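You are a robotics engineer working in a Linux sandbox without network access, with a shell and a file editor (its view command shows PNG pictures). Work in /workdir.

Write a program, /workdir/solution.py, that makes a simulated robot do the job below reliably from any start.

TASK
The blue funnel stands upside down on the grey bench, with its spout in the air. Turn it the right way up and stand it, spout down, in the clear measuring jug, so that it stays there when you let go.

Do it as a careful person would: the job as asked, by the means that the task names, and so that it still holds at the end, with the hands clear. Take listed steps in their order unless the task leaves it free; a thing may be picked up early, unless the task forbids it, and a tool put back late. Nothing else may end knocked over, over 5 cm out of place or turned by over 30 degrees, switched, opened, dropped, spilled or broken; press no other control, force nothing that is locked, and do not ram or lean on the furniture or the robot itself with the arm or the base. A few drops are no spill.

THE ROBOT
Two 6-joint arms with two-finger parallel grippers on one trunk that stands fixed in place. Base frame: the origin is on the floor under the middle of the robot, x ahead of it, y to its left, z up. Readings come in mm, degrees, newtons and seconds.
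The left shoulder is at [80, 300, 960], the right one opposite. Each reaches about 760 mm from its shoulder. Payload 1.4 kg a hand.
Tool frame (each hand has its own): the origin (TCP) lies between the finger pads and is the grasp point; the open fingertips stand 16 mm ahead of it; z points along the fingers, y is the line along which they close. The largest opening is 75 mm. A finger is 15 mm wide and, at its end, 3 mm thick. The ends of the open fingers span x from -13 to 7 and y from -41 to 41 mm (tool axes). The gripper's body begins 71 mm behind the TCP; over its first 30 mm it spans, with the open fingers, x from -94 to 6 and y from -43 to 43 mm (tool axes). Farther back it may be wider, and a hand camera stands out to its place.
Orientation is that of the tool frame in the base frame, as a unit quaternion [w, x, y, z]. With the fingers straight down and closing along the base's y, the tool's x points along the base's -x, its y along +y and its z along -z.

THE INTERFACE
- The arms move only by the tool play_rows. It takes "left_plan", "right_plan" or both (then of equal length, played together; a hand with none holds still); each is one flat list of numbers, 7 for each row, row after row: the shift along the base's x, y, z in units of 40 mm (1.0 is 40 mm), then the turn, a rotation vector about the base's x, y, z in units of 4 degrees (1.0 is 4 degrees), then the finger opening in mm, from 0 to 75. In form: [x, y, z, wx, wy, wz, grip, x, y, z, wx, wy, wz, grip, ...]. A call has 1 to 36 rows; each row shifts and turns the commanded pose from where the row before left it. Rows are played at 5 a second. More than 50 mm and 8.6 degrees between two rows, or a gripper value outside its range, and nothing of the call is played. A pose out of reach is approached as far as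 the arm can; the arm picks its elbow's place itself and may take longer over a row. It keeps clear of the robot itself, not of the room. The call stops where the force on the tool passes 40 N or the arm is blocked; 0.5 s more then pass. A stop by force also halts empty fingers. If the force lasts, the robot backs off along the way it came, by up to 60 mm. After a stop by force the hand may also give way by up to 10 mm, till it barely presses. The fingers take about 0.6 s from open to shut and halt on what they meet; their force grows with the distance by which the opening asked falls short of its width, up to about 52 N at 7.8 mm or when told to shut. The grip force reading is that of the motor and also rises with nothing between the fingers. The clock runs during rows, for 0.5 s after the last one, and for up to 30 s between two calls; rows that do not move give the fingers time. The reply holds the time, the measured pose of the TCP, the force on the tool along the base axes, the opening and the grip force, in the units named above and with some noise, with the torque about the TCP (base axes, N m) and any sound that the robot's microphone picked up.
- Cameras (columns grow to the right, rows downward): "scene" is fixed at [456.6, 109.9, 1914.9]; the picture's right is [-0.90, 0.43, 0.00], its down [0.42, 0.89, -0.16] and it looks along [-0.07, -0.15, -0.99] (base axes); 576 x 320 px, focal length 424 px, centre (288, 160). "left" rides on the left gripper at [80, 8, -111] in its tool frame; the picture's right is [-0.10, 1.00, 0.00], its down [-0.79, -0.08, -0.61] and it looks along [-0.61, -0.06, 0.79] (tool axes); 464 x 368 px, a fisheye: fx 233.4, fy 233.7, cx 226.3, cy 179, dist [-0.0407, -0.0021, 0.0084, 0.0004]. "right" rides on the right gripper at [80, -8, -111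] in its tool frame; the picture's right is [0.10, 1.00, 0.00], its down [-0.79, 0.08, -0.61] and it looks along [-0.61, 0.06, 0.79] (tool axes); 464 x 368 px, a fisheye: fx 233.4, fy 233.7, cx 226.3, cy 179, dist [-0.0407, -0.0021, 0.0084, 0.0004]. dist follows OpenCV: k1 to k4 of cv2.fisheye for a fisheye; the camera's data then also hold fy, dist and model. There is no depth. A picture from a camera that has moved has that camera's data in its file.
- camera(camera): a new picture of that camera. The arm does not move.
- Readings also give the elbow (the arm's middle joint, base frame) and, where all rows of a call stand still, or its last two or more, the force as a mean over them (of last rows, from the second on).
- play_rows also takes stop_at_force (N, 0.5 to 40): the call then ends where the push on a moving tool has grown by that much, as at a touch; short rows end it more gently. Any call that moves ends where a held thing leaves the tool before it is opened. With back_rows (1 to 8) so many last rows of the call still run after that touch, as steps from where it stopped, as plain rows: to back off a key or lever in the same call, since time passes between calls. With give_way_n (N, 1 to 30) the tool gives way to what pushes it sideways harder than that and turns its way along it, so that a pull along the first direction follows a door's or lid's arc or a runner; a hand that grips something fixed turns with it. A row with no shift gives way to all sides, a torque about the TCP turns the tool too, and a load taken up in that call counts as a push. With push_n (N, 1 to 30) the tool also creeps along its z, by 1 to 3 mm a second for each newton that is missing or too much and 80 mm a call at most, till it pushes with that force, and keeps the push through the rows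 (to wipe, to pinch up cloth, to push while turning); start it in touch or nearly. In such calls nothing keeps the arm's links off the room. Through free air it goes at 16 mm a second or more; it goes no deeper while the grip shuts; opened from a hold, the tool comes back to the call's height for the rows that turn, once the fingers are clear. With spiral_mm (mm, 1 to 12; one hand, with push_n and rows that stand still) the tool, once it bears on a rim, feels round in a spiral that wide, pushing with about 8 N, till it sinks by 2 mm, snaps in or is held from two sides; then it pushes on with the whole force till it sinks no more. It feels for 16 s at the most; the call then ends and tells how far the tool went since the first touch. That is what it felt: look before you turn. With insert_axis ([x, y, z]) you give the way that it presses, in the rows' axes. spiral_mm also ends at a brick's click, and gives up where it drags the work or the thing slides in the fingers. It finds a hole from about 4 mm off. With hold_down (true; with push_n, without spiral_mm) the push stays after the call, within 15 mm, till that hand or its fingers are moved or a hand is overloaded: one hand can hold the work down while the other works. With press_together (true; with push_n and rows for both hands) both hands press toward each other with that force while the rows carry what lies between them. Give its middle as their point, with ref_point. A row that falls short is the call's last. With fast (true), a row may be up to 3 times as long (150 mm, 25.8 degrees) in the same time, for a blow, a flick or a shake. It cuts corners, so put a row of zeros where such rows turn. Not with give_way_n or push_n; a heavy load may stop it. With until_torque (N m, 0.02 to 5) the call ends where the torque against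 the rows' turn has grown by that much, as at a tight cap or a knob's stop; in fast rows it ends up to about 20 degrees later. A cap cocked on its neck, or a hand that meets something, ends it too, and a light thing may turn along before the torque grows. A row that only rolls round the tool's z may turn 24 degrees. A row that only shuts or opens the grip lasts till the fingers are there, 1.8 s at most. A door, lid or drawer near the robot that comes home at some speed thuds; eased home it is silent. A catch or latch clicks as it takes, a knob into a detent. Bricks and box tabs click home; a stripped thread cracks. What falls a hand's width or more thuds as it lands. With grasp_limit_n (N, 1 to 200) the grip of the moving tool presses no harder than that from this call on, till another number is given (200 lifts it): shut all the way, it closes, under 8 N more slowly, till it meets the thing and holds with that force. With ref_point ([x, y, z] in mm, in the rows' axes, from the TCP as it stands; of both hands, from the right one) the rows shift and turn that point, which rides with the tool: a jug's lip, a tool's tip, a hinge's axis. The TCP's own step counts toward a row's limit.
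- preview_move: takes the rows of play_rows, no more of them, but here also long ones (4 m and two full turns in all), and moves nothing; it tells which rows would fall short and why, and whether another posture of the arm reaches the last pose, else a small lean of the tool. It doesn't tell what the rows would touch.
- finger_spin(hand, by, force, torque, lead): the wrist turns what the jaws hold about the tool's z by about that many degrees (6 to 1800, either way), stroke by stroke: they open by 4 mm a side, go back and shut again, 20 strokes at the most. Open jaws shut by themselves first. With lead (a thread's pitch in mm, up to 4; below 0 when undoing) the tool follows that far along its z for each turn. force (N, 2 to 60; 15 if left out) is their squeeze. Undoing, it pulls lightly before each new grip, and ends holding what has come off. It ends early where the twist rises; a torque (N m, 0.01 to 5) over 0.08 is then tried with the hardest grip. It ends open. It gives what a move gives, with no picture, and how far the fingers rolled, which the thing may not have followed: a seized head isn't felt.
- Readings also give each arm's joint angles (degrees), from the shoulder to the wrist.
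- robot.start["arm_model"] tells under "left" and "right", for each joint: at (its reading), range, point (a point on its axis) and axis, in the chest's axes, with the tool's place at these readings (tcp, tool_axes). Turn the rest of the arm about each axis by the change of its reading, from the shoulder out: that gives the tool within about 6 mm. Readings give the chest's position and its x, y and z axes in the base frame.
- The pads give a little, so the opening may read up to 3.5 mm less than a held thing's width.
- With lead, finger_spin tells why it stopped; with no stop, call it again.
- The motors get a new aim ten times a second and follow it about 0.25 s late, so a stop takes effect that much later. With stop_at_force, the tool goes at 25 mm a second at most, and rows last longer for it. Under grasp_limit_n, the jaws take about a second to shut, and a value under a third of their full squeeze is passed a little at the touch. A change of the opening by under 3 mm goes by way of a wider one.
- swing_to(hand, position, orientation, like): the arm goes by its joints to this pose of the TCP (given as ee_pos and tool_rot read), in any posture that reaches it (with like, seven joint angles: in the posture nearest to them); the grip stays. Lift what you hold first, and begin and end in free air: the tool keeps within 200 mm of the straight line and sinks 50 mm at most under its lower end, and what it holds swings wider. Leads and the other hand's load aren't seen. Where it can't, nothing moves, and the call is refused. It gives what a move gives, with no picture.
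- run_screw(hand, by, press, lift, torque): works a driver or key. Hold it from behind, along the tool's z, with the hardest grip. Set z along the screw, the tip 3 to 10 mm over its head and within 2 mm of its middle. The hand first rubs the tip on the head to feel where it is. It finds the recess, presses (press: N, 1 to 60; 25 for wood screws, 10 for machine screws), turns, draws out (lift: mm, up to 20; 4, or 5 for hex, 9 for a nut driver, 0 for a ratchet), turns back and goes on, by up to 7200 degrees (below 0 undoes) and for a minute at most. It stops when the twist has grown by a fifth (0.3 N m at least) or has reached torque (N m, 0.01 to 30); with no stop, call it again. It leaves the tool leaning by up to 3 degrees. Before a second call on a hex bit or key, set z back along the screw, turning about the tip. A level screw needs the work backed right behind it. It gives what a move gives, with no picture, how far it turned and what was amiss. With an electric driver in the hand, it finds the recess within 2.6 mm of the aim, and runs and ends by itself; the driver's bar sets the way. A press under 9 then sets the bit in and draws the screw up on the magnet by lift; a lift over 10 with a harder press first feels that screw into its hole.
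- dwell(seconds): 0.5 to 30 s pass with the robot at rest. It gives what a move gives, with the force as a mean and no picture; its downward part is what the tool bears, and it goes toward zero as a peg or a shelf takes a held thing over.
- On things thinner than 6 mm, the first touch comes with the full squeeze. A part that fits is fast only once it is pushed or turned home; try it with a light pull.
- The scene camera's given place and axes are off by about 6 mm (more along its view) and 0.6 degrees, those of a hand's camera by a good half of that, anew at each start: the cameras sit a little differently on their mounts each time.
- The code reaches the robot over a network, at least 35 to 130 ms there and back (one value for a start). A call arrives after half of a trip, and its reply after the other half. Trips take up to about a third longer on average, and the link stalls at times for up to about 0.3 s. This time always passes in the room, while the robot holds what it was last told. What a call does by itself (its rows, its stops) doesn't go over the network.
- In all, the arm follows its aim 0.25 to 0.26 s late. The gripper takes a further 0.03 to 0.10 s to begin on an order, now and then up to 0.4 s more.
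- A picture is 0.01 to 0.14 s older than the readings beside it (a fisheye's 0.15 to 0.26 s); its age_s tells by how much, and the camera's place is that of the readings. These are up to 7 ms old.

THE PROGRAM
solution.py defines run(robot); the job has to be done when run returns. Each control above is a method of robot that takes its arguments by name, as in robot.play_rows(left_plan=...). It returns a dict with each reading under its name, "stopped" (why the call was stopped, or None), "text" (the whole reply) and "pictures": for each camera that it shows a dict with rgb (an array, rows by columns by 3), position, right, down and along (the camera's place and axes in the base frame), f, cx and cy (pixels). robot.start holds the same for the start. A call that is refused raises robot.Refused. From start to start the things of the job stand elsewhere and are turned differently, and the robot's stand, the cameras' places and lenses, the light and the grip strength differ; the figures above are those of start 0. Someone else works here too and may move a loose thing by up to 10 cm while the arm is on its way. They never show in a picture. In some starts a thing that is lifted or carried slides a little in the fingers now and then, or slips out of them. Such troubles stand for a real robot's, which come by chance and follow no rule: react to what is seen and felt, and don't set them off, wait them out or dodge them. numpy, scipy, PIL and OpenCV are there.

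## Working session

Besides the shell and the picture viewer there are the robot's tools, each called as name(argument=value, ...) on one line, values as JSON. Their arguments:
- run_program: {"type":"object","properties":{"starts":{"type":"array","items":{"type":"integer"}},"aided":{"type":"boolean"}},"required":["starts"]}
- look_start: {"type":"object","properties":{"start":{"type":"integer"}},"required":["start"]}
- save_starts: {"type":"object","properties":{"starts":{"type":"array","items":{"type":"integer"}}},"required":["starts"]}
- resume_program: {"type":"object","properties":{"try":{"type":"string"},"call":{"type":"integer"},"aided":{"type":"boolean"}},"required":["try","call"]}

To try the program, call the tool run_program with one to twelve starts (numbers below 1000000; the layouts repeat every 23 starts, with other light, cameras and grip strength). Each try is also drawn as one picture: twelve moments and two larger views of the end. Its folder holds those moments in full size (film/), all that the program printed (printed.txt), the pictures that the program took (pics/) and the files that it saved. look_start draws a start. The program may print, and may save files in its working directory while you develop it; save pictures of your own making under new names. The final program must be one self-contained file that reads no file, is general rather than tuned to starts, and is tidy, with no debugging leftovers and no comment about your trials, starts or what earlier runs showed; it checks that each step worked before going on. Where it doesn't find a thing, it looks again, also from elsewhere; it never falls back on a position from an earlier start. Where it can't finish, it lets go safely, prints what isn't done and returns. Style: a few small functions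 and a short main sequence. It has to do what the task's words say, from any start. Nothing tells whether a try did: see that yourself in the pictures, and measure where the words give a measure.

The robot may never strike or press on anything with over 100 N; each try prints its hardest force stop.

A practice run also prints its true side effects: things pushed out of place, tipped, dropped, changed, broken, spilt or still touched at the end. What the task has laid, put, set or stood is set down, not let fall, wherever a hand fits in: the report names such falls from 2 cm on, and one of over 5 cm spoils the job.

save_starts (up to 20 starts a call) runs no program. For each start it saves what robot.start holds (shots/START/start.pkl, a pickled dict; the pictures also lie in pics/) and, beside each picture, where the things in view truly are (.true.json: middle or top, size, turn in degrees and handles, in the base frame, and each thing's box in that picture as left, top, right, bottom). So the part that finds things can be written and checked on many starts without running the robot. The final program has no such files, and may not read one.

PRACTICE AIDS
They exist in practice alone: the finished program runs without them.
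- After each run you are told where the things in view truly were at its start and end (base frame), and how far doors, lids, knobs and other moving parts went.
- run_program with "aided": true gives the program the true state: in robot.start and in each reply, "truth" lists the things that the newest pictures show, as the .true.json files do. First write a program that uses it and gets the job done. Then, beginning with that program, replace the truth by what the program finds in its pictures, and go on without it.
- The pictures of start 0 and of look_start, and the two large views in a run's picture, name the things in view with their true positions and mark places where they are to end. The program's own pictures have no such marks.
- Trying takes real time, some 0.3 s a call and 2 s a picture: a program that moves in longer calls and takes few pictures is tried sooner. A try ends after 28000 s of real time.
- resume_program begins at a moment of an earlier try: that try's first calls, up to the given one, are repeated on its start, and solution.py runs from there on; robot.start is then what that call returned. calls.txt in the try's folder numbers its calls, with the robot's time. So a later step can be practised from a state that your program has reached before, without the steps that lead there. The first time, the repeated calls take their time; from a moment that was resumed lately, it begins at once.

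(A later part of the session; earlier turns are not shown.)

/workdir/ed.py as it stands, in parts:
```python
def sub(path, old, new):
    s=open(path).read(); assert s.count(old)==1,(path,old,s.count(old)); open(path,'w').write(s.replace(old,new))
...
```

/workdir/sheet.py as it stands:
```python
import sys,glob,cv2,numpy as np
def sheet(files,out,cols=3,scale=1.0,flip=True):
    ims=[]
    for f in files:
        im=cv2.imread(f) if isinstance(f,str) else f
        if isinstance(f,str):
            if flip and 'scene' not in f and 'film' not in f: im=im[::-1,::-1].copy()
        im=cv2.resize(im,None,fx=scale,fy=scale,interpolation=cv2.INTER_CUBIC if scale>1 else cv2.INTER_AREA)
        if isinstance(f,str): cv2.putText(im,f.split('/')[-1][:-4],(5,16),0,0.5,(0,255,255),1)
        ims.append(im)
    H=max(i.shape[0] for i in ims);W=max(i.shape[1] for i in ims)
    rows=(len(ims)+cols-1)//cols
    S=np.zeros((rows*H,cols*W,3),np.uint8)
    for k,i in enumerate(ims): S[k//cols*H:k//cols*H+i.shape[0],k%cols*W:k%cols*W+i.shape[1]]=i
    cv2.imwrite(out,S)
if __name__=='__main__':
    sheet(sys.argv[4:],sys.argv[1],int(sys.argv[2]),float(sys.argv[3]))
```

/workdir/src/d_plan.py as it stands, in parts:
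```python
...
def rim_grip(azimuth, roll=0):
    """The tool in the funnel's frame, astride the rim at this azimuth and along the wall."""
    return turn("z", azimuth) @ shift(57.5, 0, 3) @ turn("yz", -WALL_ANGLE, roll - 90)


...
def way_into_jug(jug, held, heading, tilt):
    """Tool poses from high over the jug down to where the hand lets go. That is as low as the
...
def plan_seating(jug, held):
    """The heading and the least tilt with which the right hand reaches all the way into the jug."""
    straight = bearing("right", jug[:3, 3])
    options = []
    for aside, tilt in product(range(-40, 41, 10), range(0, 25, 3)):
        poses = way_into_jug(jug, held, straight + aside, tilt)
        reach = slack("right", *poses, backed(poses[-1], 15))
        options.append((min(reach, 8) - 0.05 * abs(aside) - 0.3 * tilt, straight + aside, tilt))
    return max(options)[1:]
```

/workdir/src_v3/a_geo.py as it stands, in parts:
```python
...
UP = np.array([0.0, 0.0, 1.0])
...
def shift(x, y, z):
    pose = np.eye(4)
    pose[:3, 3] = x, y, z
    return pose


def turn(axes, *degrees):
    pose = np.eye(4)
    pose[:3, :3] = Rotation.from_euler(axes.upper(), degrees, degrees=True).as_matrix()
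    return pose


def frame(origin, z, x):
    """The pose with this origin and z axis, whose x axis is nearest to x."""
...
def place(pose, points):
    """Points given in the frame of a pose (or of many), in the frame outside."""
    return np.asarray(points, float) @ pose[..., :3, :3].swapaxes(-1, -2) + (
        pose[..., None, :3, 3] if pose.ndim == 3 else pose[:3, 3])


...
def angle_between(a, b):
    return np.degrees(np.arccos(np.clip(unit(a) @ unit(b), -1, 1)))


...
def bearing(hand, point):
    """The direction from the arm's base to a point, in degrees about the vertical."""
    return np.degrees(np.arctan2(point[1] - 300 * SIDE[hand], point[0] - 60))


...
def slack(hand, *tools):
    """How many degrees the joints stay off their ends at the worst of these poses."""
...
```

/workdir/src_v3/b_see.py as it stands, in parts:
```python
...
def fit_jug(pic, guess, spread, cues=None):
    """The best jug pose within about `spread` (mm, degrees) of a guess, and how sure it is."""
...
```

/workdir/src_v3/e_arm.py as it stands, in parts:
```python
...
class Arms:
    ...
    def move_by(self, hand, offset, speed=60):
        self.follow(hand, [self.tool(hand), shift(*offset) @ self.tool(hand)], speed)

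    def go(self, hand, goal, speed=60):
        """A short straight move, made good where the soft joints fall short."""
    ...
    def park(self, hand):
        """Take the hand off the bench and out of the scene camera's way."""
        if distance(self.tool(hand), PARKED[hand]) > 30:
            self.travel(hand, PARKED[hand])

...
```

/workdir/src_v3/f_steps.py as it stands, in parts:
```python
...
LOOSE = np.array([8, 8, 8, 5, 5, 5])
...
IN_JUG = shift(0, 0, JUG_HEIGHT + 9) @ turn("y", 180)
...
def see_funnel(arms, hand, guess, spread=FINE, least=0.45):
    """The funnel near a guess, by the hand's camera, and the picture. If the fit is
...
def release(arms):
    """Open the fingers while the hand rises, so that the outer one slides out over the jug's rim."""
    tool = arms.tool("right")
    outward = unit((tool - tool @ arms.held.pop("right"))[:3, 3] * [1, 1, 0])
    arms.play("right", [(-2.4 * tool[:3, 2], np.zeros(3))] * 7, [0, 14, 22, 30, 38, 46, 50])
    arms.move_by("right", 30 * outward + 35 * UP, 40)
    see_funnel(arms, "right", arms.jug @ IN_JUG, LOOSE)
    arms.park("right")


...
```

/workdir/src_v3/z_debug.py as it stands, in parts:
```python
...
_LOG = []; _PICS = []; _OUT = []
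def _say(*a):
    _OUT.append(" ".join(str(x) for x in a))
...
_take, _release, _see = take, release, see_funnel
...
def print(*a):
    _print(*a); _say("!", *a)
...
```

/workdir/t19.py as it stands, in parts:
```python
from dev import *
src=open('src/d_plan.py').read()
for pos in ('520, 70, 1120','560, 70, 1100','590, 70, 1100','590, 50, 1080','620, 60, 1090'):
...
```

```bash
cd /workdir && cat src/a_geo.py src/z_debug.py build.sh t22.py t23.py
```

```text
"""Turn the funnel over and stand it in the measuring jug.

One hand lifts the funnel by its spout and holds it out, the other takes it by
the rim, turns it spout down and sets it into the jug. The scene camera tells
roughly where things are; each hand makes its last moves by its own camera.

Poses are 4 x 4 matrices in the base frame, in mm. The funnel's frame has its
origin in the middle of the mouth, z toward the spout and x toward the tab. The
jug's has its origin in the middle of the foot, z up and x toward the handle.
"""
from itertools import product
from operator import itemgetter

import cv2
import numpy as np
from numpy.linalg import inv, norm
from scipy.optimize import least_squares
from scipy.spatial.transform import Rotation

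BENCH = 850.0
UP = np.array([0.0, 0.0, 1.0])
SIDE = {"left": 1, "right": -1}

FUNNEL_PROFILE = [(0, 57.5), (5, 57.5), (70, 8.5), (125, 6)]  # (z, radius)
WALL_ANGLE = 37.0  # between the funnel's cone and its axis
JUG_HEIGHT, JUG_FOOT, JUG_RIM, JUG_LIP = 145.0, 49.0, 61.5, 12.0

JOINT_LOW = np.array([-148, -88, 2, -88, 2, -118])
JOINT_HIGH = np.array([173, 118, 175, 88, 178, 118])
UPPER_ARM, FOREARM, ELBOW_BEND, WRIST_LINK = 264.0, 252.3, 13.8, 73.3
WRIST_IN_TOOL = np.array([-44.3, 0.0, -166.8])


class Trouble(Exception):
    """A step did not work out."""


# ---------------------------------------------------------------- geometry

def unit(v):
    return v / norm(v, axis=-1, keepdims=True)


def shift(x, y, z):
    pose = np.eye(4)
    pose[:3, 3] = x, y, z
    return pose


def turn(axes, *degrees):
    pose = np.eye(4)
    pose[:3, :3] = Rotation.from_euler(axes.upper(), degrees, degrees=True).as_matrix()
    return pose


def frame(origin, z, x):
    """The pose with this origin and z axis, whose x axis is nearest to x."""
    z = unit(np.asarray(z, float))
    y = unit(np.cross(z, x))
    pose = shift(*origin)
    pose[:3, :3] = np.column_stack([np.cross(y, z), y, z])
    return pose


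def place(pose, points):
    """Points given in the frame of a pose (or of many), in the frame outside."""
    return np.asarray(points, float) @ pose[..., :3, :3].swapaxes(-1, -2) + (
        pose[..., None, :3, 3] if pose.ndim == 3 else pose[:3, 3])


def nudged(pose, steps, height):
    """The pose shifted (mm) and turned (degrees) about a point on its z axis."""
    pivot = place(pose, [0, 0, height])
    spin = Rotation.from_rotvec(steps[..., 3:], degrees=True).as_matrix()
    result = np.tile(np.eye(4), steps.shape[:-1] + (1, 1))
    result[..., :3, :3] = spin @ pose[:3, :3]
    result[..., :3, 3] = pivot + steps[..., :3] + spin @ (pose[:3, 3] - pivot)
    return result


def step_between(a, b):
    """Shift (mm) and rotation vector (degrees) that lead from pose a to pose b."""
    spin = Rotation.from_matrix(b[:3, :3] @ a[:3, :3].T)
    return b[:3, 3] - a[:3, 3], spin.as_rotvec(degrees=True)


def distance(a, b):
    return norm(a[:3, 3] - b[:3, 3])


def angle_between(a, b):
    return np.degrees(np.arccos(np.clip(unit(a) @ unit(b), -1, 1)))


def cylinder(radius, azimuth, z):
    """Points from cylinder coordinates (azimuth in radians)."""
    return np.stack(np.broadcast_arrays(radius * np.cos(azimuth), radius * np.sin(azimuth), z), -1)


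def around(count):
    return np.linspace(0, 2 * np.pi, count, endpoint=False)


def bearing(hand, point):
    """The direction from the arm's base to a point, in degrees about the vertical."""
    return np.degrees(np.arctan2(point[1] - 300 * SIDE[hand], point[0] - 60))


# -------------------------------------------------------------- kinematics

def joints_for(hand, tool):
    """The six joint angles that give this tool pose; None if it is too far."""
    wrist = place(tool, WRIST_IN_TOOL)
    heading = bearing(hand, wrist)
    plane = shift(60, 300 * SIDE[hand], 960) @ turn("z", heading) @ shift(20, 0, 0)
    local = inv(plane) @ tool
    x, y, z = local[:3, 2]
    pitch, yaw = np.arctan2(-z, x), np.arcsin(np.clip(y, -1, 1))
    roll = turn("yz", np.degrees(pitch), np.degrees(yaw))[:3, :3].T @ local[:3, 0]
    out, _, up = place(local, WRIST_IN_TOOL) - WRIST_LINK * np.array([np.cos(pitch), 0, -np.sin(pitch)])
    span = np.hypot(out, up)
    if not 40 < span < UPPER_ARM + FOREARM:
        return None
    lean = np.arctan2(out, up) - np.arccos((UPPER_ARM**2 + span**2 - FOREARM**2) / (2 * UPPER_ARM * span))
    fore = np.arctan2(out - UPPER_ARM * np.sin(lean), up - UPPER_ARM * np.cos(lean)) % (2 * np.pi)
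    lean, fore, pitch, yaw, roll = np.degrees([lean, fore, pitch, yaw, np.arctan2(roll[1], -roll[2])])
    return np.array([-SIDE[hand] * heading, lean, fore - lean + ELBOW_BEND,
                     pitch + 90 - fore - ELBOW_BEND, 90 + SIDE[hand] * yaw, -SIDE[hand] * roll])


def tool_at(hand, joints):
    """The tool pose at these joint angles."""
    heading, lean, elbow, pitch, yaw, roll = joints
    side = SIDE[hand]
    return (shift(60, 300 * side, 960) @ turn("z", -side * heading) @ shift(20, 0, 0)
            @ turn("y", lean - 90) @ shift(UPPER_ARM, 0, 0)
            @ turn("y", elbow - ELBOW_BEND) @ shift(FOREARM, 0, 0)
            @ turn("y", pitch + ELBOW_BEND) @ shift(WRIST_LINK, 0, 0)
            @ turn("zxy", side * (yaw - 90), -side * roll, 90) @ shift(*-WRIST_IN_TOOL))


def slack(hand, *tools):
    """How many degrees the joints stay off their ends at the worst of these poses."""
    joints = [joints_for(hand, tool) for tool in tools]
    if any(q is None for q in joints):
        return -90.0
    stretch = np.array([0, 0, 20, 0, 0, 0])
    return np.minimum(joints - (JOINT_LOW + stretch), JOINT_HIGH - joints).min()



# ---- development only
import pickle as _pk, time as _time, traceback as _tb
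np.set_printoptions(precision=1, suppress=True, linewidth=200)
_LOG = []; _PICS = []; _OUT = []
def _say(*a):
    _OUT.append(" ".join(str(x) for x in a))
def _pid(pic):
    for i, p in enumerate(_PICS):
        if p is pic: return i
    _PICS.append(pic); return len(_PICS) - 1
_depth = [0]
def _wrap(name):
    f = globals()[name]
    def g(pic, *a, **k):
        _depth[0] += 1; t = _time.process_time()
        try: r = f(pic, *a, **k)
        finally: _depth[0] -= 1
        if _depth[0] == 0:
            guess = next((x for x in a if getattr(x, "shape", None) == (4, 4)), None)
            _LOG.append(dict(fn=name, pic=_pid(pic), guess=guess, out=r, args=[x for x in a if getattr(x, "shape", None) == (6,)]))
            T = r[0] if isinstance(r, tuple) else r
            _say("  ", name, "pic", _pid(pic), T[:3, 3], np.round(T[:3, 2] * 100), *(("d", *step_between(guess, T)) if guess is not None else ()), "q", np.round(100 * np.array(r[1])) if isinstance(r, tuple) else "", "%.1fs" % (_time.process_time() - t))
        return r
    globals()[name] = g
for _n in ("fit_funnel", "find_funnel", "fit_jug", "find_jug"): _wrap(_n)
class _Robot:
    def __init__(self, r): self.r = r; self.start = r.start; self.Refused = r.Refused; self.n = 0; self.last = r.start
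    def __getattr__(self, name):
        def call(**k):
            out = getattr(self.r, name)(**k); self.n += 1
            if name == "camera":
                p = out["pictures"][k["camera"]]; p["name"] = k["camera"]; p["call"] = self.n; p["truth"] = out.get("truth")
                p["reading"] = {a: b for a, b in self.last.items() if a not in ("pictures", "text", "arm_model")}
                _say(self.n, "camera", k["camera"], "pic", _pid(p))
            elif "time" in out:
                self.last = out
                h = "left" if "left_plan" in k or k.get("hand") == "left" else "right"
                extra = [l for l in out["text"].split("\n") if not l.startswith(("time", "left_", "right_", "chest")) and "joints allow" not in l]
                _say(self.n, "t%.0f" % out["time"], h, len(k.get(h + "_plan", [])) // 7, np.array(out[h + "_ee_pos"]), "q", np.round(np.delete(out[h + "_joint angles"], 2)).astype(int), "F", np.round(out[h + "_contact_force"]).astype(int), "o", out[h + "_opening"], out[h + "_finger_force"], *extra)
                if out["stopped"] or extra: _print(self.n, h, str(out["stopped"] or extra)[:100])
            return out
        return call
_take, _release, _see = take, release, see_funnel
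def see_funnel(arms, hand, guess, *more):
    n = len(_LOG), len(_OUT)
    r = _see(arms, hand, guess, *more)
    k = max(range(n[0], len(_LOG)), key=lambda i: _LOG[i]["out"][1])
    best = dict(_LOG[k], guess=guess, out=(r[0], _LOG[k]["out"][1])); q = [round(100 * l["out"][1]) for l in _LOG[n[0]:]]
    del _LOG[n[0]:], _OUT[n[1] + 1:]; _LOG.append(best)
    _say("   see_funnel pic", best["pic"], r[0][:3, 3], np.round(r[0][:3, 2] * 100), "d", *step_between(guess, r[0]), "q", *q)
    return r
def take(arms, hand, funnel, grip):
    try: _take(arms, hand, funnel, grip)
    finally:
        if hand in arms.held: _say("!take", (arms.held[hand] @ grip)[:3, 3], arms.reading[hand + "_opening"])
def release(arms):
    funnel = arms.tool("right") @ arms.held["right"]
    _say("before", (inv(frame(arms.jug[:3, 3], arms.jug[:3, 2], funnel[:3, 3] - arms.tool("right")[:3, 3])) @ funnel)[:3, 3], angle_between(arms.jug[:3, 2], -funnel[:3, 2]))
    _release(arms)
    funnel = _LOG[-1]["out"][0]
    _say("after", (inv(arms.jug) @ funnel)[:3, 3], angle_between(arms.jug[:3, 2], -funnel[:3, 2]))
_print = print
def print(*a):
    _print(*a); _say("!", *a)
_run = run
def run(robot):
    try:
        _run(_Robot(robot))
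    except Exception:
        print(_tb.format_exc()[-700:])
    finally:
        _pk.dump((_LOG, _PICS), open("log.pkl", "wb")); open("trace.txt", "w").write("\n".join(_OUT) + "\n")
cd /workdir
if [ "$1" = final ]; then cat src/[a-y]_*.py > solution.py; else cat src/[a-z]_*.py > solution.py; fi
python3 -c "import solution"
from dev import *
import sys
from solution import *
np.set_printoptions(precision=0,suppress=True,linewidth=200)
rows=[]
wrap=lambda a:(a+180)%360-180
for name,LOG,PICS in runs(*sys.argv[1:]):
    jl=[i for i,l in enumerate(LOG) if l['fn']=='fit_jug']
    if not jl or jl[-1]+1>=len(LOG): continue
    j=jl[-1]; jug=LOG[j]['out'][0]; before=LOG[j-1]['out'][0]; after=LOG[j+1]['out'][0]
    tool=tool_of(PICS[LOG[j]['pic']])
    F=frame(jug[:3,3],jug[:3,2],tool[:3,3]-before[:3,3])   # x toward the hand
    az=lambda v:np.degrees(np.arctan2(v[1],v[0]))
    a=inv(F)@after; b=inv(F)@before
    tr=lambda p,n:[t for t in p['truth'] if t['name']==n][0]
    try: t=tr(PICS[-1],'funnel'); tj=tr(PICS[-1],'measuring jug'); t0=tr(PICS[LOG[j]['pic']],'funnel')
    except IndexError: continue
    hand=az(F[:3,0])
    up=-a[:3,2]
    g=inv(before)@tool
    rows.append((180-t['tilt'],name,'low side az',round(az(up)),'tab az',round(wrap(t['yaw']-hand)),'tab before',round(wrap(t0['yaw']-hand)),'lip az',round(wrap(tj['yaw']+180-hand)),'before',b[:3,3],round(angle_between(b[:3,2],-UP)),'after',a[:3,3],'grip r,z',round(np.hypot(*g[:2,3])),round(g[2,3]),'open',PICS[LOG[j]['pic']]['reading']['right_opening'],'zc',t['centre'][2]))
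for r in sorted(rows,key=lambda r:-r[0]): print(*r)
import subprocess,sys,re,numpy as np
out=subprocess.run(['python3','t22.py',*sys.argv[1:]],capture_output=True,text=True).stdout
v=[]
for l in out.splitlines():
    t=int(l.split()[0]); az=int(re.search(r'side az (-?\d+)',l)[1]); b=[float(x) for x in re.search(r'before \[(.*?)\] (\d+)',l)[1].split()]; bt=int(re.search(r'before \[(.*?)\] (\d+)',l)[2])
    v.append((t*np.cos(np.radians(az)),t,b[0],b[2],bt))
v=np.array(v); o=np.argsort(v[:,0])
print('signed lean',np.round(v[o,0]).astype(int).tolist()); print('tilt before',v[o,4].astype(int).tolist())
print('mean %.1f sd %.1f  mean abs %.1f max %d'%(v[:,0].mean(),v[:,0].std(),v[:,1].mean(),v[:,1].max()))
k=v[:,4]<4; print('level only: mean %.1f sd %.1f'%(v[k,0].mean(),v[k,0].std()),'corr with x,z',np.corrcoef(v[k].T)[0,2:4].round(2))
```

```bash
cd /workdir && python3 - <<'E'
import cv2,glob,numpy as np
t=[]
for s in ('039_start202','040_start216','040_start213','039_start209'):
    r=sorted(glob.glob(f'runs/{s}/pics/*_right.png'))[-1]
    im=cv2.imread(r); im=cv2.resize(im,None,fx=1.4,fy=1.4); cv2.putText(im,s,(5,25),0,.8,(0,0,255),2); t.append(im)
cv2.imwrite('pics/b.png',np.vstack([np.hstack(t[:2]),np.hstack(t[2:])]))
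E
```

```text
(no output)
```

View /workdir/pics/b.png

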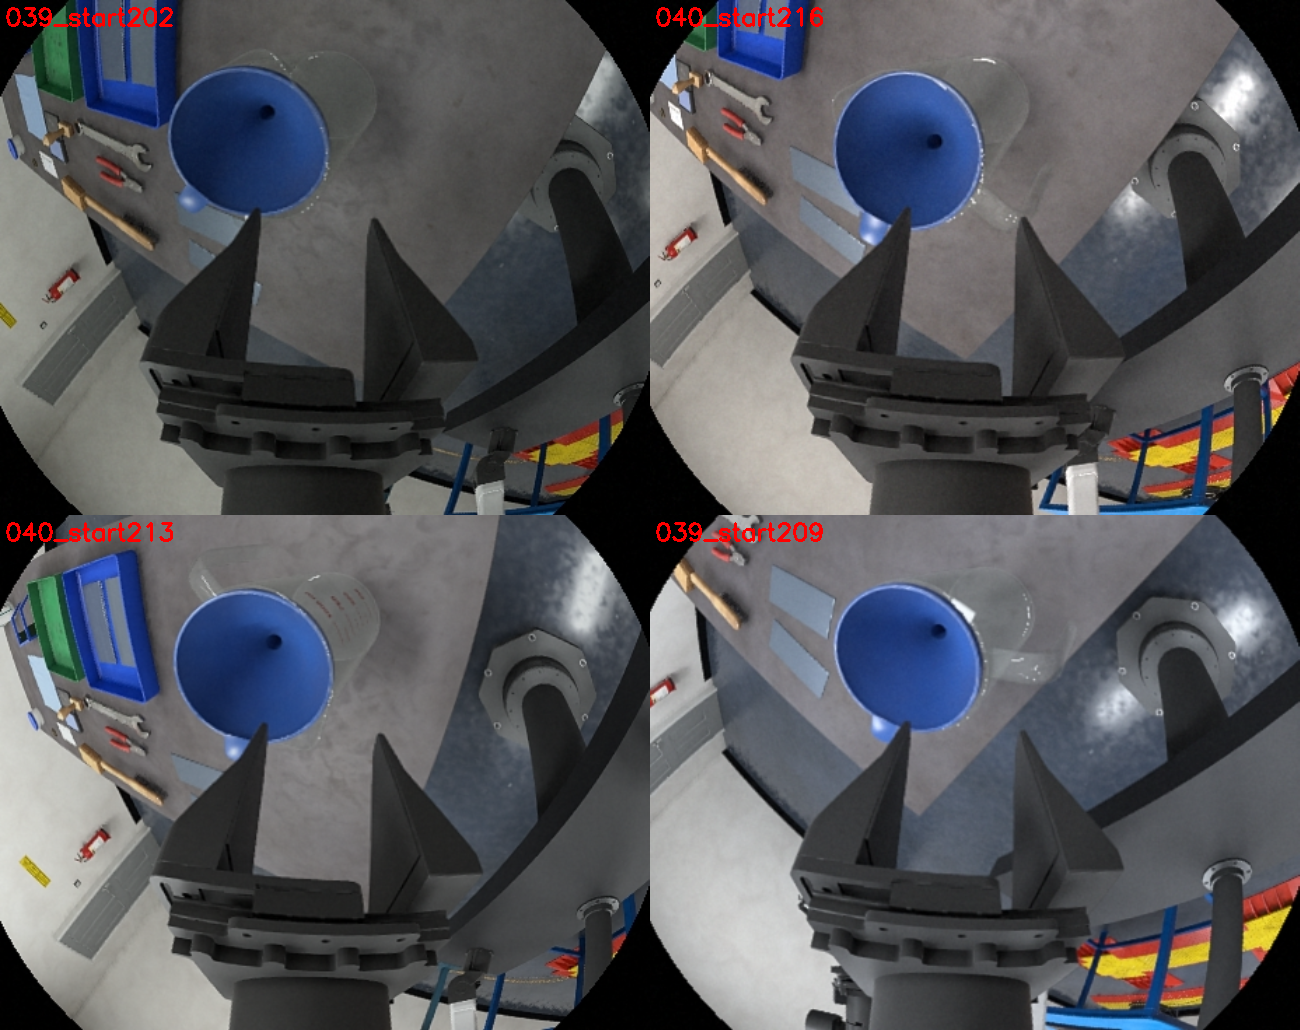

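View /workdir/runs/039_start202/film.png

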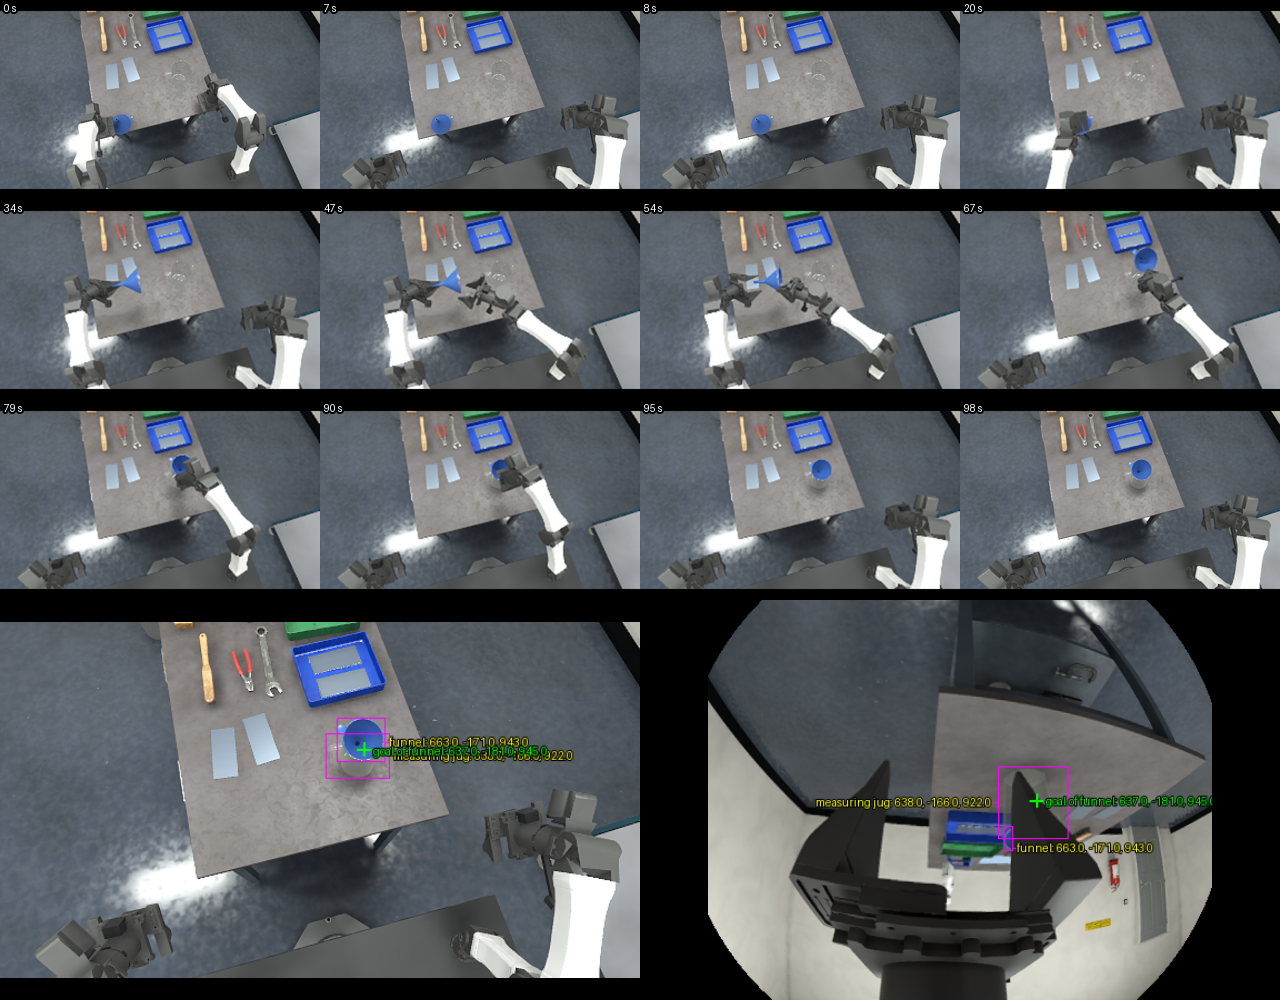

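```bash
cd /workdir && cat src/b_see.py src/c_fun.py && tail -14 runs/039_start202/calls.txt | cut -c1-160 && cat dev.py && cat ed.py && cat summ.py
```

```text
# ----------------------------------------------------------------- cameras

def camera_axes(pic):
    return np.array([pic["right"], pic["down"], pic["along"]], float)


def project(pic, points):
    """Pixels (column, row) at which the picture shows these points."""
    x, y, z = np.moveaxis((points - pic["position"]) @ camera_axes(pic).T, -1, 0)
    off_axis = np.hypot(x, y) + 1e-9
    angle = np.arctan2(off_axis, z)
    if pic.get("model") == "fisheye":
        scale = angle * np.polyval([*pic["dist"][::-1], 1], angle**2) / off_axis
    else:
        scale = np.tan(np.minimum(angle, 1.4)) / off_axis
    return np.stack([pic["cx"] + pic["f"] * scale * x, pic["cy"] + pic.get("fy", pic["f"]) * scale * y], -1) - 0.5


def sight_lines(pic, pixels):
    """Directions in which the picture looks at these pixels."""
    flat = (np.asarray(pixels) + 0.5 - [pic["cx"], pic["cy"]]) / [pic["f"], pic.get("fy", pic["f"])]
    radius = norm(flat, axis=-1, keepdims=True) + 1e-9
    angle = np.arctan(radius)
    if pic.get("model") == "fisheye":
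        for _ in range(8):
            angle = radius / np.polyval([*pic["dist"][::-1], 1], angle**2)
    return np.concatenate([flat / radius * np.sin(angle), np.cos(angle)], -1) @ camera_axes(pic)


def sample(image, pixels):
    """Values of a float image at these pixels; zero outside it."""
    grid = pixels.reshape(-1, pixels.shape[-2], 2).astype(np.float32)
    return cv2.remap(image, grid, None, cv2.INTER_LINEAR).reshape(pixels.shape[:-1] + image.shape[2:])


def blur(image, sigma):
    return cv2.GaussianBlur(image.astype(np.float32), (0, 0), sigma)


def grown(mask, pixels):
    disc = cv2.getStructuringElement(cv2.MORPH_ELLIPSE, (2 * pixels + 1,) * 2)
    return cv2.dilate(mask.astype(np.uint8), disc) > 0


# ----------------------------------------------------------- seeing the jug

def jug_cues(pic, near, reach):
    """Two images. Tint: 1 for the faint green of the clear plastic, -1 for the bare
    bench, 0 for anything else. Gleam: the thin bright lines of the jug's edges."""
    log = np.log(pic["rgb"].astype(np.float32) + 8)
    green = blur(log[..., 1] - 0.72 * log[..., 0] - 0.28 * log[..., 2], 1.2)
    bench = near + cylinder(np.linspace(20, reach, 12)[:, None], around(60), 0)
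    bench = sample(green + 1, project(pic, bench)) - 1
    bench = bench[np.abs(bench) < 0.15]
    level = np.percentile(bench, 20) if bench.size else 0.0
    for _ in range(3):
        close = bench[np.abs(bench - level) < 0.007]
        level = np.median(close) if close.size else level
    bright = blur(log.mean(2), 0.6)
    other = (green - level > 0.042) | (bright < np.log(50))
    free = ~grown(cv2.morphologyEx(other.astype(np.uint8), cv2.MORPH_OPEN, np.ones((3, 3))), 2)
    tint = np.clip((green - level - 0.008) / 0.006, -1, 1)
    gleam = np.clip((bright - cv2.medianBlur(bright, 5)) / 0.05, -0.3, 1)
    return tint * free, gleam * free


def jug_match(pic, tint, gleam, jugs, gap):
    """How well each of these jug poses fits: by its outline and by its edges."""
    eye = np.einsum("nji,nj->ni", jugs[:, :3, :3], pic["position"] - jugs[:, :3, 3])
    toward = np.arctan2(eye[:, 1:2], eye[:, :1])
    flare = (JUG_RIM - JUG_FOOT) / JUG_HEIGHT
    wide = np.arccos(np.clip((JUG_FOOT + flare * eye[:, 2:]) / np.hypot(eye[:, :1], eye[:, 1:2]), -1, 1))
    ring = np.broadcast_to(around(40), (len(jugs), 40))
    top = np.cos(ring - toward) <= np.cos(wide)
    azimuth = np.hstack([ring, toward + wide * np.repeat([-1, 1], 8)])
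    z = np.hstack([top * JUG_HEIGHT, np.tile(np.linspace(8, 120, 8), (len(jugs), 2))])
    outward = np.hstack([2.0 * top - 1, np.zeros((len(jugs), 16))])

    def wall(azimuth, z, out=0.0, up=0.0):
        lip = JUG_LIP * np.exp(-((azimuth % (2 * np.pi) - np.pi) / 0.34)**2) * (z > 130)
        return project(pic, place(jugs, cylinder(JUG_FOOT + flare * z + lip + out, azimuth, z + up)))

    inside, outside = (sample(tint, wall(azimuth, z, s * gap, s * gap * outward / 2)) for s in (-1, 1))
    outline = np.maximum(np.minimum(inside, -outside), -0.3).mean(1)
    handle = sample(tint, project(pic, place(jugs, [[x, 0, 132] for x in (72, 80, 88, 94)]))).mean(1)
    rim = sample(gleam, wall(around(72), JUG_HEIGHT - 0.5, -0.8)).mean(1)
    foot = sample(gleam, wall(around(36), 3.0, -1.7)).mean(1)
    return outline + 0.06 * handle, rim + 0.4 * foot


def fit_jug(pic, guess, spread, cues=None):
    """The best jug pose within about `spread` (mm, degrees) of a guess, and how sure it is."""
    tint, gleam = cues or jug_cues(pic, guess[:3, 3], 170)
    pixel = norm(place(guess, [0, 0, 70]) - pic["position"]) / pic["f"]
    random = np.random.default_rng(0)
    steps = random.normal(size=(3000, 6)) * spread
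    for soft in np.geomspace(3, 0.6, 16):
        outline, edges = jug_match(pic, blur(tint, soft), blur(gleam, soft), nudged(guess, steps, 90),
                                   (1.5 + soft) * pixel)
        score = outline + 2 * edges - 0.004 * ((steps / np.maximum(spread, 1e-6))**2).sum(1)
        order = np.argsort(-score)[:40]
        best = steps[order]
        steps = np.vstack([best[:5], best[random.integers(0, 20, 400)]
                           + 0.8 * random.normal(size=(400, 40)) @ (best - best.mean(0)) / np.sqrt(40)])
    return nudged(guess, best[0], 90), (outline[order[0]], edges[order[0]])


def find_jug(pic):
    """Search the whole bench for the jug. Gives its pose and how well it fits."""
    cues = jug_cues(pic, np.array([570, 0, BENCH]), 260)
    spots = np.mgrid[330:860:10, -450:400:10, BENCH:BENCH + 1].reshape(3, -1).T
    jugs = nudged(np.eye(4), np.hstack([spots, 0 * spots]), 0)
    outline, _ = jug_match(pic, blur(cues[0], 1), cues[1], jugs, 10)
    jug, fit = fit_jug(pic, jugs[outline.argmax()], np.array([8, 8, 0, 0, 0, 120]), cues)
    return jug, sum(fit)


# -------------------------------------------------------- seeing the funnel

def blueness(pic):
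    """1 on the funnel, less in its highlights and on the floor, 0 on grey and on deep blue things."""
    rgb = blur(pic["rgb"], 0.6) + 6
    blue = np.log(rgb[..., 2] / rgb[..., 0])
    deep = blur((blue > 1.3) & (rgb[..., 2] > 80), 1) > 0.2
    return np.clip(blue / 0.8, 0, 1) * ~deep


def funnel_parts(funnel):
    """The funnel as two convex clouds of points: the bowl and the spout."""
    rings = [place(funnel, cylinder(r, around(48 if r > 20 else 12), z)) for z, r in FUNNEL_PROFILE]
    return np.vstack(rings[:3]), np.vstack(rings[2:])


def funnel_silhouette(pic, funnel):
    image = np.zeros(pic["rgb"].shape[:2], np.uint8)
    for part in funnel_parts(funnel):
        cv2.fillConvexPoly(image, cv2.convexHull((project(pic, part) * 16).astype(np.int32)), 1, shift=4)
    return image > 0


def centred_on_blue(pic, blue, funnel, reach):
    """The pose, shifted across the view by up to `reach` pixels to cover the most blue."""
    drawn = funnel_silhouette(pic, funnel)
    if not drawn.any():
        return funnel
    x, y, w, h = cv2.boundingRect(drawn.astype(np.uint8))
    window = np.pad(blue**2, reach)[y:y + h + 2 * reach, x:x + w + 2 * reach]
    cover = cv2.matchTemplate(window, drawn[y:y + h, x:x + w].astype(np.float32), cv2.TM_CCORR)
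    offsets = np.moveaxis(np.mgrid[-reach:reach + 1, -reach:reach + 1][::-1], 0, -1).reshape(-1, 2)
    offset = offsets[(cover.ravel() - 3 * norm(offsets, axis=1)).argmax()]
    before, after = sight_lines(pic, np.array([[x + w / 2, y + h / 2]]) + [0 * offset, offset])
    return shift(*(after - before) * norm(funnel[:3, 3] - pic["position"])) @ funnel


def blue_edge(pic, blue, funnel, reach):
    """Pixels where the blue ends, within `reach` of the funnel's outline, and how sharply it does."""
    drawn = funnel_silhouette(pic, funnel)
    contours = cv2.findContours(drawn.astype(np.uint8), cv2.RETR_EXTERNAL, cv2.CHAIN_APPROX_NONE)[0]
    points = np.vstack([np.zeros((1, 1, 2)), *contours])[:, 0]
    points = points[::1 + len(points) // 200]
    inside = (points > 6) & (points < np.array(drawn.shape[::-1]) - 7)
    points = points[inside.all(1) & (norm(points - [pic["cx"], pic["cy"]], axis=1) < 1.02 * pic["f"])]
    if len(points) < 30:
        return np.zeros((0, 2)), np.zeros(0)
    outward = -unit(sample(np.dstack(np.gradient(blur(drawn, 1.5))[::-1]), points) + 1e-9)
    offsets = np.arange(-reach, reach + 0.1, 0.25)
    spots = points[:, None] + offsets[:, None] * outward[:, None]
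    fall = sum(np.sign(d) * sample(blue, spots - d * outward[:, None]) for d in (-2.2, -0.8, 0.8, 2.2)) / 2
    best = np.arange(len(points)), (fall * (1 - 0.3 * (offsets / reach)**2)).argmax(1)
    return spots[best], np.clip(3 * fall[best] - 0.4, 0, 1)


def outside_by(points, cloud):
    """Signed distance of 2-d points from the convex hull of a cloud."""
    hull = cloud[cv2.convexHull(cloud.astype(np.float32), returnPoints=False)[:, 0]]
    normals = unit((np.roll(hull, -1, 0) - hull)[:, ::-1] * [1, -1])
    return (points @ normals.T - (hull * normals).sum(1)).max(1)


def fit_funnel(pic, guess, spread):
    """Fit the funnel's outline to the picture, from a guess that is good to about `spread`
    (mm, degrees). Gives the pose and the share of the outline that the picture bears out."""
    blue = blueness(pic)
    pixel = norm(guess[:3, 3] - pic["position"]) / pic["f"]
    if spread[:3].min() > 15:
        guess = centred_on_blue(pic, blue, guess, int(3 * spread[0] / pixel))
    view = frame(pic["position"], place(guess, [0, 0, 40]) - pic["position"], pic["right"])[:3, :3]

    def flat(lines):
        lines = lines @ view
        return pic["f"] * lines[:, :2] / np.maximum(lines[:, 2:], 1e-3)

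    def gaps(step):
        parts = funnel_parts(nudged(guess, step * spread, 40))
        return np.minimum(*(outside_by(edge, flat(part - pic["position"])) for part in parts))

    def misfit(step):
        gap = gaps(step) / (reach / 4)
        return np.r_[np.sign(gap) * np.sqrt(weight * np.log1p(gap**2)), 1.5 * step]

    step = np.zeros(6)
    for reach in (14, 10, 6, 4, 4):
        pixels, weight = blue_edge(pic, blue, nudged(guess, step * spread, 40), reach)
        if weight.sum() < 15:
            return guess, 0.0
        edge = flat(sight_lines(pic, pixels))
        step = least_squares(misfit, step, max_nfev=15, ftol=1e-4).x
    return nudged(guess, step * spread, 40), np.mean(weight * (np.abs(gaps(step)) < 1.5))


def with_tab(pic, funnel):
    """The same pose, turned about its axis so that x points at the tab if that shows."""
    azimuth = around(72)
    spots = project(pic, place(funnel, cylinder(np.array([64, 67, 70, 73]), azimuth[:, None], 1)))
    beside = ~grown(funnel_silhouette(pic, funnel), 1)
    seen = sample(np.minimum(2 * blueness(pic), 1) * beside, spots).mean(1)
    score = sum(w * np.roll(seen, k) for k, w in ((-5, -.5), (-1, 1 / 3), (0, 1 / 3), (1, 1 / 3), (5, -.5)))
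    return funnel @ turn("z", np.degrees(azimuth[score.argmax()])) if score.max() > 0.5 else funnel


def resting_poses():
    """The ways in which the funnel can rest on the bench with its bowl over the origin."""
    (_, rim), (length, tip) = FUNNEL_PROFILE[0], FUNNEL_PROFILE[-1]
    slope = np.arctan2(rim - tip, length)
    lying = shift(-28, 0, rim * np.cos(slope)) @ turn("y", 90 + np.degrees(slope))
    return [np.eye(4)] + [turn("z", heading) @ lying for heading in range(0, 360, 45)]


def find_funnel(pic):
    """Search the whole bench for the funnel, standing or lying. Gives its pose and how well it fits."""
    mask = cv2.morphologyEx((blueness(pic) > 0.75).astype(np.uint8), cv2.MORPH_OPEN, np.ones((3, 3)))
    count, labels, stats, centres = cv2.connectedComponentsWithStats(mask)
    fits = [(np.eye(4), 0.0)]
    for k in range(1, count):
        line = sight_lines(pic, centres[k])
        spot = pic["position"] + line * (BENCH + 35 - pic["position"][2]) / line[2]
        area = stats[k, cv2.CC_STAT_AREA] * (norm(spot - pic["position"]) / pic["f"])**2
        if line[2] < 0 and 200 < spot[0] < 950 and abs(spot[1]) < 550 and 3000 < area < 20000:
            fits += [fit_funnel(pic, shift(*spot[:2], BENCH) @ rest, np.array([30, 30, .3, .1, .1, 20]))
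                     for rest in resting_poses()]
    # Seen at a slant, a standing and a lying funnel can have the same outline; standing wins a tie.
    funnel, fit = max(fits, key=lambda found: found[1] + 0.03 * found[0][2, 2])
    return with_tab(pic, funnel), fit

44 78.7 s play_rows
45 80.1 s play_rows
46 80.2 s camera
47 82.8 s play_rows
48 82.8 s camera
49 84.5 s play_rows
50 84.6 s camera
51 87.2 s play_rows
52 89.5 s play_rows
53 89.6 s camera
54 94.7 s play_rows
55 95.8 s dwell
56 97.5 s play_rows
57 97.6 s camera
import glob,json,pickle
for _f in sorted(glob.glob('/workdir/src/[a-y]_*.py')): exec(compile(open(_f).read(),_f,'exec'))
from vis import loadpic,truth,start
from sheet import sheet
np.set_printoptions(precision=2,suppress=True,linewidth=170)
def yaw(T): return np.degrees(np.arctan2(T[1,0],T[0,0]))
def draw(pic,funnels=(),jugs=(),pts=None,scale=2,crop=None,flip=None):
    im=pic['rgb'][:,:,::-1]
    if 'dist' in pic: im=(255*(im/255)**.7).astype(np.uint8)
    im=cv2.resize(im,None,fx=scale,fy=scale,interpolation=cv2.INTER_CUBIC)
    dot=lambda U,c:[cv2.circle(im,tuple(((u+.5)*scale).astype(int).tolist()),1,c,-1) for u in U if np.abs(u).max()<3000]
    for T in funnels:
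        for z,r in FUNNEL_PROFILE[:1]+FUNNEL_PROFILE[2:]: dot(project(pic,place(T,cylinder(r,around(40 if r>20 else 8),z))),(0,255,255))
        dot(project(pic,place(T,[[68,0,1],[76,0,1]])),(0,0,255))
    for T in jugs:
        a=around(40); dot(project(pic,place(T,cylinder(59.2+12*np.exp(-((a-np.pi)/.34)**2),a,144.5))),(0,0,255)); dot(project(pic,place(T,cylinder(46,around(24),3))),(0,0,255))
        dot(project(pic,place(T,[[80,0,132],[94,0,132]])),(255,0,255))
    if pts is not None: dot(pts,(0,255,0))
    if crop is not None:
        c=(project(pic,crop[0])+.5)*scale; im=cv2.getRectSubPix(im,(crop[1],)*2,(float(int(c[0])),float(int(c[1]))))
    return im[::-1,::-1].copy() if 'dist' in pic else im
def label(im,t): cv2.putText(im,str(t),(5,16),0,0.5,(0,255,255),1); return im
def tool_of(p):
    r=p['reading']; h=p['name']; w,x,y,z=r[h+'_tool_rot']; T=shift(*r[h+'_ee_pos']); T[:3,:3]=Rotation.from_quat([x,y,z,w]).as_matrix(); return T
def runs(*a):
    for d in sorted(sum([glob.glob(f'/workdir/runs/{x}*') for x in a],[]),key=lambda s:(s.split('_start')[0],int(s.split('start')[1]))):
        yield d.split('/')[-1],*pickle.load(open(d+'/log.pkl','rb'))
def sub(path, old, new):
    s=open(path).read(); assert s.count(old)==1,(path,old,s.count(old)); open(path,'w').write(s.replace(old,new))
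def cut(path, start, end, new):
    s=open(path).read(); i=s.index(start); j=s.index(end,i) if end else len(s); open(path,'w').write(s[:i]+new+s[j:])
from dev import *
import sys
u=lambda a:np.array([np.cos(np.radians(a)),np.sin(np.radians(a)),0])
for d in sorted(sum([glob.glob(f'runs/{a}*') for a in sys.argv[1:]],[]),key=lambda s:(s[:8],int(s.split('start')[1]))):
    LOG,PICS=pickle.load(open(d+'/log.pkl','rb'))
    tr=open(d+'/trace.txt').read().split('\n')
    ft=[180-t['tilt'] for p in PICS[-3:] for t in (p['truth'] or []) if t['name']=='funnel']
    import re
    print(d[5:],'true tilt',ft,*[re.sub(r'np.float64|\s+',' ',re.sub(r'(\.\d)\d+',r'\1',l)).replace('stages ((40, 140, 35), ','') for l in tr if l.startswith(('before','after','stages','!'))])
```

```bash
cd /workdir && cat > t26.py <<'E'
from dev import *
held=inv(rim_grip(90))
jug=shift(600,-150,850)
t=way_into_jug(jug,held,0,0)[-1]; print(t)
print(turn("zyz",0,143,90)[:3,:3],turn("zyz",0,143,-90)[:3,:3],sep='\n')
import glob
J=[]
for f in sorted(glob.glob('shots/*/pics/*scene*.true.json')):
    d=json.load(open(f)); d=d if isinstance(d,list) else d.get('things',d)
    for t in d:
        if t['name']=='measuring jug': J.append(tuple(t['centre'][:2]))
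J=sorted(set(J)); print(len(J))
for x,y in J:
    out=[]
    for lean in (35,40,45,50,55,60):
        best=-99
        for roll in (90,):
          for aside in range(-40,41,10):
            h=bearing('right',[x,y]); spot=np.array([x+57*np.cos(np.radians(h)),y+57*np.sin(np.radians(h)),1004])
            T=shift(*spot)@turn('zyz',h+aside,180-lean,roll)@shift(3,0,-10)
            best=max(best,slack('right',T,shift(0,0,40)@T))
        out.append(round(best))
    print(x,y,out)
E
python3 t26.py
```

```text
[[  -0.     -0.8     0.6   548.5 ]
 [  -1.      0.      0.   -150.  ]
 [  -0.     -0.6    -0.8  1023.39]
 [   0.      0.      0.      1.  ]]
[[-0.   0.8  0.6]
 [ 1.   0.   0. ]
 [-0.   0.6 -0.8]]
[[-0.  -0.8  0.6]
 [-1.   0.   0. ]
 [-0.  -0.6 -0.8]]
23
444.0 -25.0 [33, 42, 46, 50, 53, 50]
450.0 -137.0 [37, 43, 50, 52, 52, 49]
469.0 -148.0 [35, 43, 49, 51, 52, 49]
472.0 -235.0 [37, 43, 50, 52, 52, 49]
495.0 -115.0 [33, 42, 46, 50, 53, 50]
507.0 -84.0 [30, 38, 41, 49, 48, 51]
513.0 -315.0 [34, 42, 48, 50, 53, 50]
513.0 -194.0 [33, 42, 47, 50, 53, 50]
516.0 -73.0 [23, 32, 41, 45, 47, 51]
519.0 -101.0 [28, 36, 41, 49, 47, 51]
526.0 -246.0 [33, 42, 47, 50, 53, 50]
537.0 -209.0 [32, 40, 45, 49, 52, 51]
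551.0 -161.0 [22, 32, 41, 45, 47, 51]
555.0 -223.0 [28, 35, 41, 48, 47, 51]
562.0 -78.0 [-90, 18, 31, 37, 39, 45]
574.0 -126.0 [-90, 22, 32, 40, 41, 45]
586.0 -126.0 [-90, 14, 28, 34, 38, 45]
609.0 -168.0 [-90, -4, 22, 31, 38, 40]
615.0 -170.0 [-90, -90, 21, 31, 38, 38]
633.0 -128.0 [-90, -90, -90, 18, 30, 34]
638.0 -166.0 [-90, -90, -90, 22, 31, 37]
675.0 -136.0 [-90, -90, -90, -90, -90, 22]
698.0 -158.0 [-90, -90, -90, -90, -90, 2]
```

```bash
cd /workdir && python3 - <<'E'
from ed import *
sub('src/d_plan.py','''    return max(options)[1:]

''','''    return max(options)[1:]


def high_point(funnel, jug):
    """Where the highest point of a leaning funnel's rim is, and where it would be if the funnel stood straight."""
    leaning = frame(funnel[:3, 3], funnel[:3, 2], jug[:3, 2])
    pivot = place(leaning, [0, 0, -32])  # the cone turns about this point as it slides in the jug's rim
    straight = frame(pivot, -jug[:3, 2], leaning[:3, 0])
    return place(leaning, [57.5, 0, 0]), place(straight, [57.5, 0, 32])


def plan_press(spot):
    """A tool pose, as steep as the arm allows, that has the shut fingertips on this spot."""
    poses = {shift(*spot) @ turn("zyz", bearing("right", spot) + aside, 180 - lean, -90) @ shift(3, 0, -10): 0 for aside, lean in ()}
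    options = []
    for aside, lean in product(range(-40, 41, 10), range(40, 61, 4)):
        tool = shift(*spot) @ turn("zyz", bearing("right", spot) + aside, 180 - lean, -90) @ shift(3, 4, -9)
        options.append((min(slack("right", tool, shift(0, 0, 30) @ tool), 10) - 0.05 * abs(aside) - 0.3 * abs(lean - 48), tool))
    return max(options, key=itemgetter(0))[1]

''') if False else None
E
tail -c 300 src/d_plan.py | cat -A | tail -4
```

```text
        poses = way_into_jug(jug, held, straight + aside, tilt)$
        reach = slack("right", *poses, backed(poses[-1], 15))$
        options.append((min(reach, 8) - 0.05 * abs(aside) - 0.3 * tilt, straight + aside, tilt))$
    return max(options)[1:]$
```

```bash
cd /workdir && cat >> src/d_plan.py <<'E'


def high_point(funnel, jug):
    """Where the highest point of a leaning funnel's rim is, and where it would be if the funnel stood straight."""
    leaning = frame(funnel[:3, 3], funnel[:3, 2], jug[:3, 2])
    pivot = place(leaning, [0, 0, -32])  # the cone turns about this point as it slides in the jug's rim
    straight = frame(pivot, -jug[:3, 2], leaning[:3, 0])
    return place(leaning, [57.5, 0, 0]), place(straight, [57.5, 0, 32])


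def plan_press(spot):
    """A tool pose within reach that has the back of the shut fingertips on this spot."""
    options = []
    for aside, lean in product(range(-40, 41, 10), range(40, 61, 4)):
        tool = shift(*spot) @ turn("zyz", bearing("right", spot) + aside, 180 - lean, -90) @ shift(3, -4, -9)
        reach = slack("right", tool, shift(0, 0, 30) @ tool)
        options.append((min(reach, 10) - 0.05 * abs(aside) - 0.3 * abs(lean - 48), tool))
    return max(options, key=itemgetter(0))[1]
E
python3 - <<'E'
from ed import *
sub('src/f_steps.py','''    see_funnel(arms, "right", arms.jug @ IN_JUG, LOOSE)
    arms.park("right")
''','''

def see_seat(arms, guess):
    """The funnel as it sits in the jug and how far it leans, by the right hand's camera."""
    funnel, pic = see_funnel(arms, "right", guess, LOOSE)
    arms.jug, _ = fit_jug(pic, arms.jug, np.array([5, 5, 4, 1, 1, 2]))
    return funnel, angle_between(funnel[:3, 2], -arms.jug[:3, 2])


def straighten(arms):
    """If the funnel leans in the jug, ease the high side of its rim down with the shut fingertips."""
    funnel, lean = see_seat(arms, arms.jug @ IN_JUG)
    if lean < 8:
        return
    arms.opening["right"] = 0
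    for gap in (35, 10):
        arms.go("right", plan_press(high_point(funnel, arms.jug)[0] + gap * UP))
        funnel, lean = see_seat(arms, funnel)
    for _ in range(4):
        now, wanted = high_point(funnel, arms.jug)
        arms.move_by("right", wanted - now, 25)
        funnel, lean = see_seat(arms, funnel)
        if lean < 5:
            break
    arms.move_by("right", 50 * UP)
    see_seat(arms, funnel)
''')
sub('src/f_steps.py','''        release(arms)
''','''        release(arms)
        straighten(arms)
''')
sub('src/z_debug.py','''    _release(arms)
    funnel = _LOG[-1]["out"][0]
    _say("after", (inv(arms.jug) @ funnel)[:3, 3], angle_between(arms.jug[:3, 2], -funnel[:3, 2]))
''','''    _release(arms)
_seat = see_seat
def see_seat(arms, guess):
    funnel, lean = _seat(arms, guess)
    tr = {t["name"]: t for t in (_PICS[-1].get("truth") or [])}
    tool = arms.tool("right"); now, wanted = high_point(funnel, arms.jug)
    h = turn("z", bearing("right", now))[:3, :3]
    _say("seat lean %.1f" % lean, "high az", round(np.degrees(np.arctan2(*((now - funnel[:3, 3]) @ h)[1::-1]))), "tip-high", (place(tool, [-3, 4, 9]) - now) @ h, "TRUE", 180 - tr["funnel"]["tilt"] if "funnel" in tr else None, "jug", *((tr["measuring jug"]["centre"], tr["measuring jug"].get("tilt")) if "measuring jug" in tr else ()))
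    return funnel, lean
''')
E
sh build.sh
```

```text
(no output)
```

run_program(starts=[202,213,216], aided=true)

```text
start 202: the program ran to its end; ended at 125 s after 75 calls; force stops 0; side effects: none; picture: runs/041_start202/film.png
truly, at the start (base frame, mm): funnel middle [465.0, 202.0, 912.0], turned -69.0 degrees; measuring jug middle [638.0, -166.0, 922.0], turned 86.0 degrees; steel coupon middle [770.0, 210.0, 851.0], turned 174.0 degrees; safety drawer middle [758.0, 172.0, 734.0], slid to 0.0 (shut 0.0, open 400.0); steel coupon middle [790.0, 90.0, 851.0], turned -175.0 degrees
truly, at the end (base frame, mm): funnel middle [644.0, -174.0, 943.0], turned 38.0 degrees; measuring jug middle [638.0, -166.0, 922.0], turned 86.0 degrees
truly, parts that move: safety drawer slides from 0 (shut) to 400 (open) mm: 0 at the start, 0 to 0 on the way, 0 at the end
Trouble in carry_on: the funnel has moved
Done: the funnel stands in the jug.

start 213: the program ran to its end; ended at 109 s after 61 calls; force stops 0; side effects: none; picture: runs/041_start213/film.png
truly, at the start (base frame, mm): funnel middle [444.0, 95.0, 912.0], turned -73.0 degrees; measuring jug middle [513.0, -315.0, 922.0], turned -49.0 degrees; steel coupon middle [720.0, 160.0, 851.0], turned 174.0 degrees; safety drawer middle [708.0, 122.0, 734.0], slid to 0.0 (shut 0.0, open 400.0); steel coupon middle [740.0, 40.0, 851.0], turned -175.0 degrees
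truly, at the end (base frame, mm): funnel middle [516.0, -300.0, 943.0], turned 26.0 degrees; measuring jug middle [512.0, -315.0, 922.0], turned -49.0 degrees
truly, parts that move: safety drawer slides from 0 (shut) to 400 (open) mm: 0 at the start, 0 to 0 on the way, 0 at the end
Done: the funnel stands in the jug.

start 216: the program ran to its end; ended at 94 s after 52 calls; force stops 0; side effects: none; picture: runs/041_start216/film.png
truly, at the start (base frame, mm): funnel middle [528.0, 173.0, 912.0], turned -89.0 degrees; measuring jug middle [519.0, -101.0, 922.0], turned 170.0 degrees; steel coupon middle [720.0, 260.0, 851.0], turned 174.0 degrees; steel coupon middle [740.0, 140.0, 851.0], turned -175.0 degrees
truly, at the end (base frame, mm): funnel middle [539.0, -91.0, 943.0], turned 91.0 degrees; measuring jug middle [519.0, -101.0, 922.0], turned 170.0 degrees
Done: the funnel stands in the jug.
```

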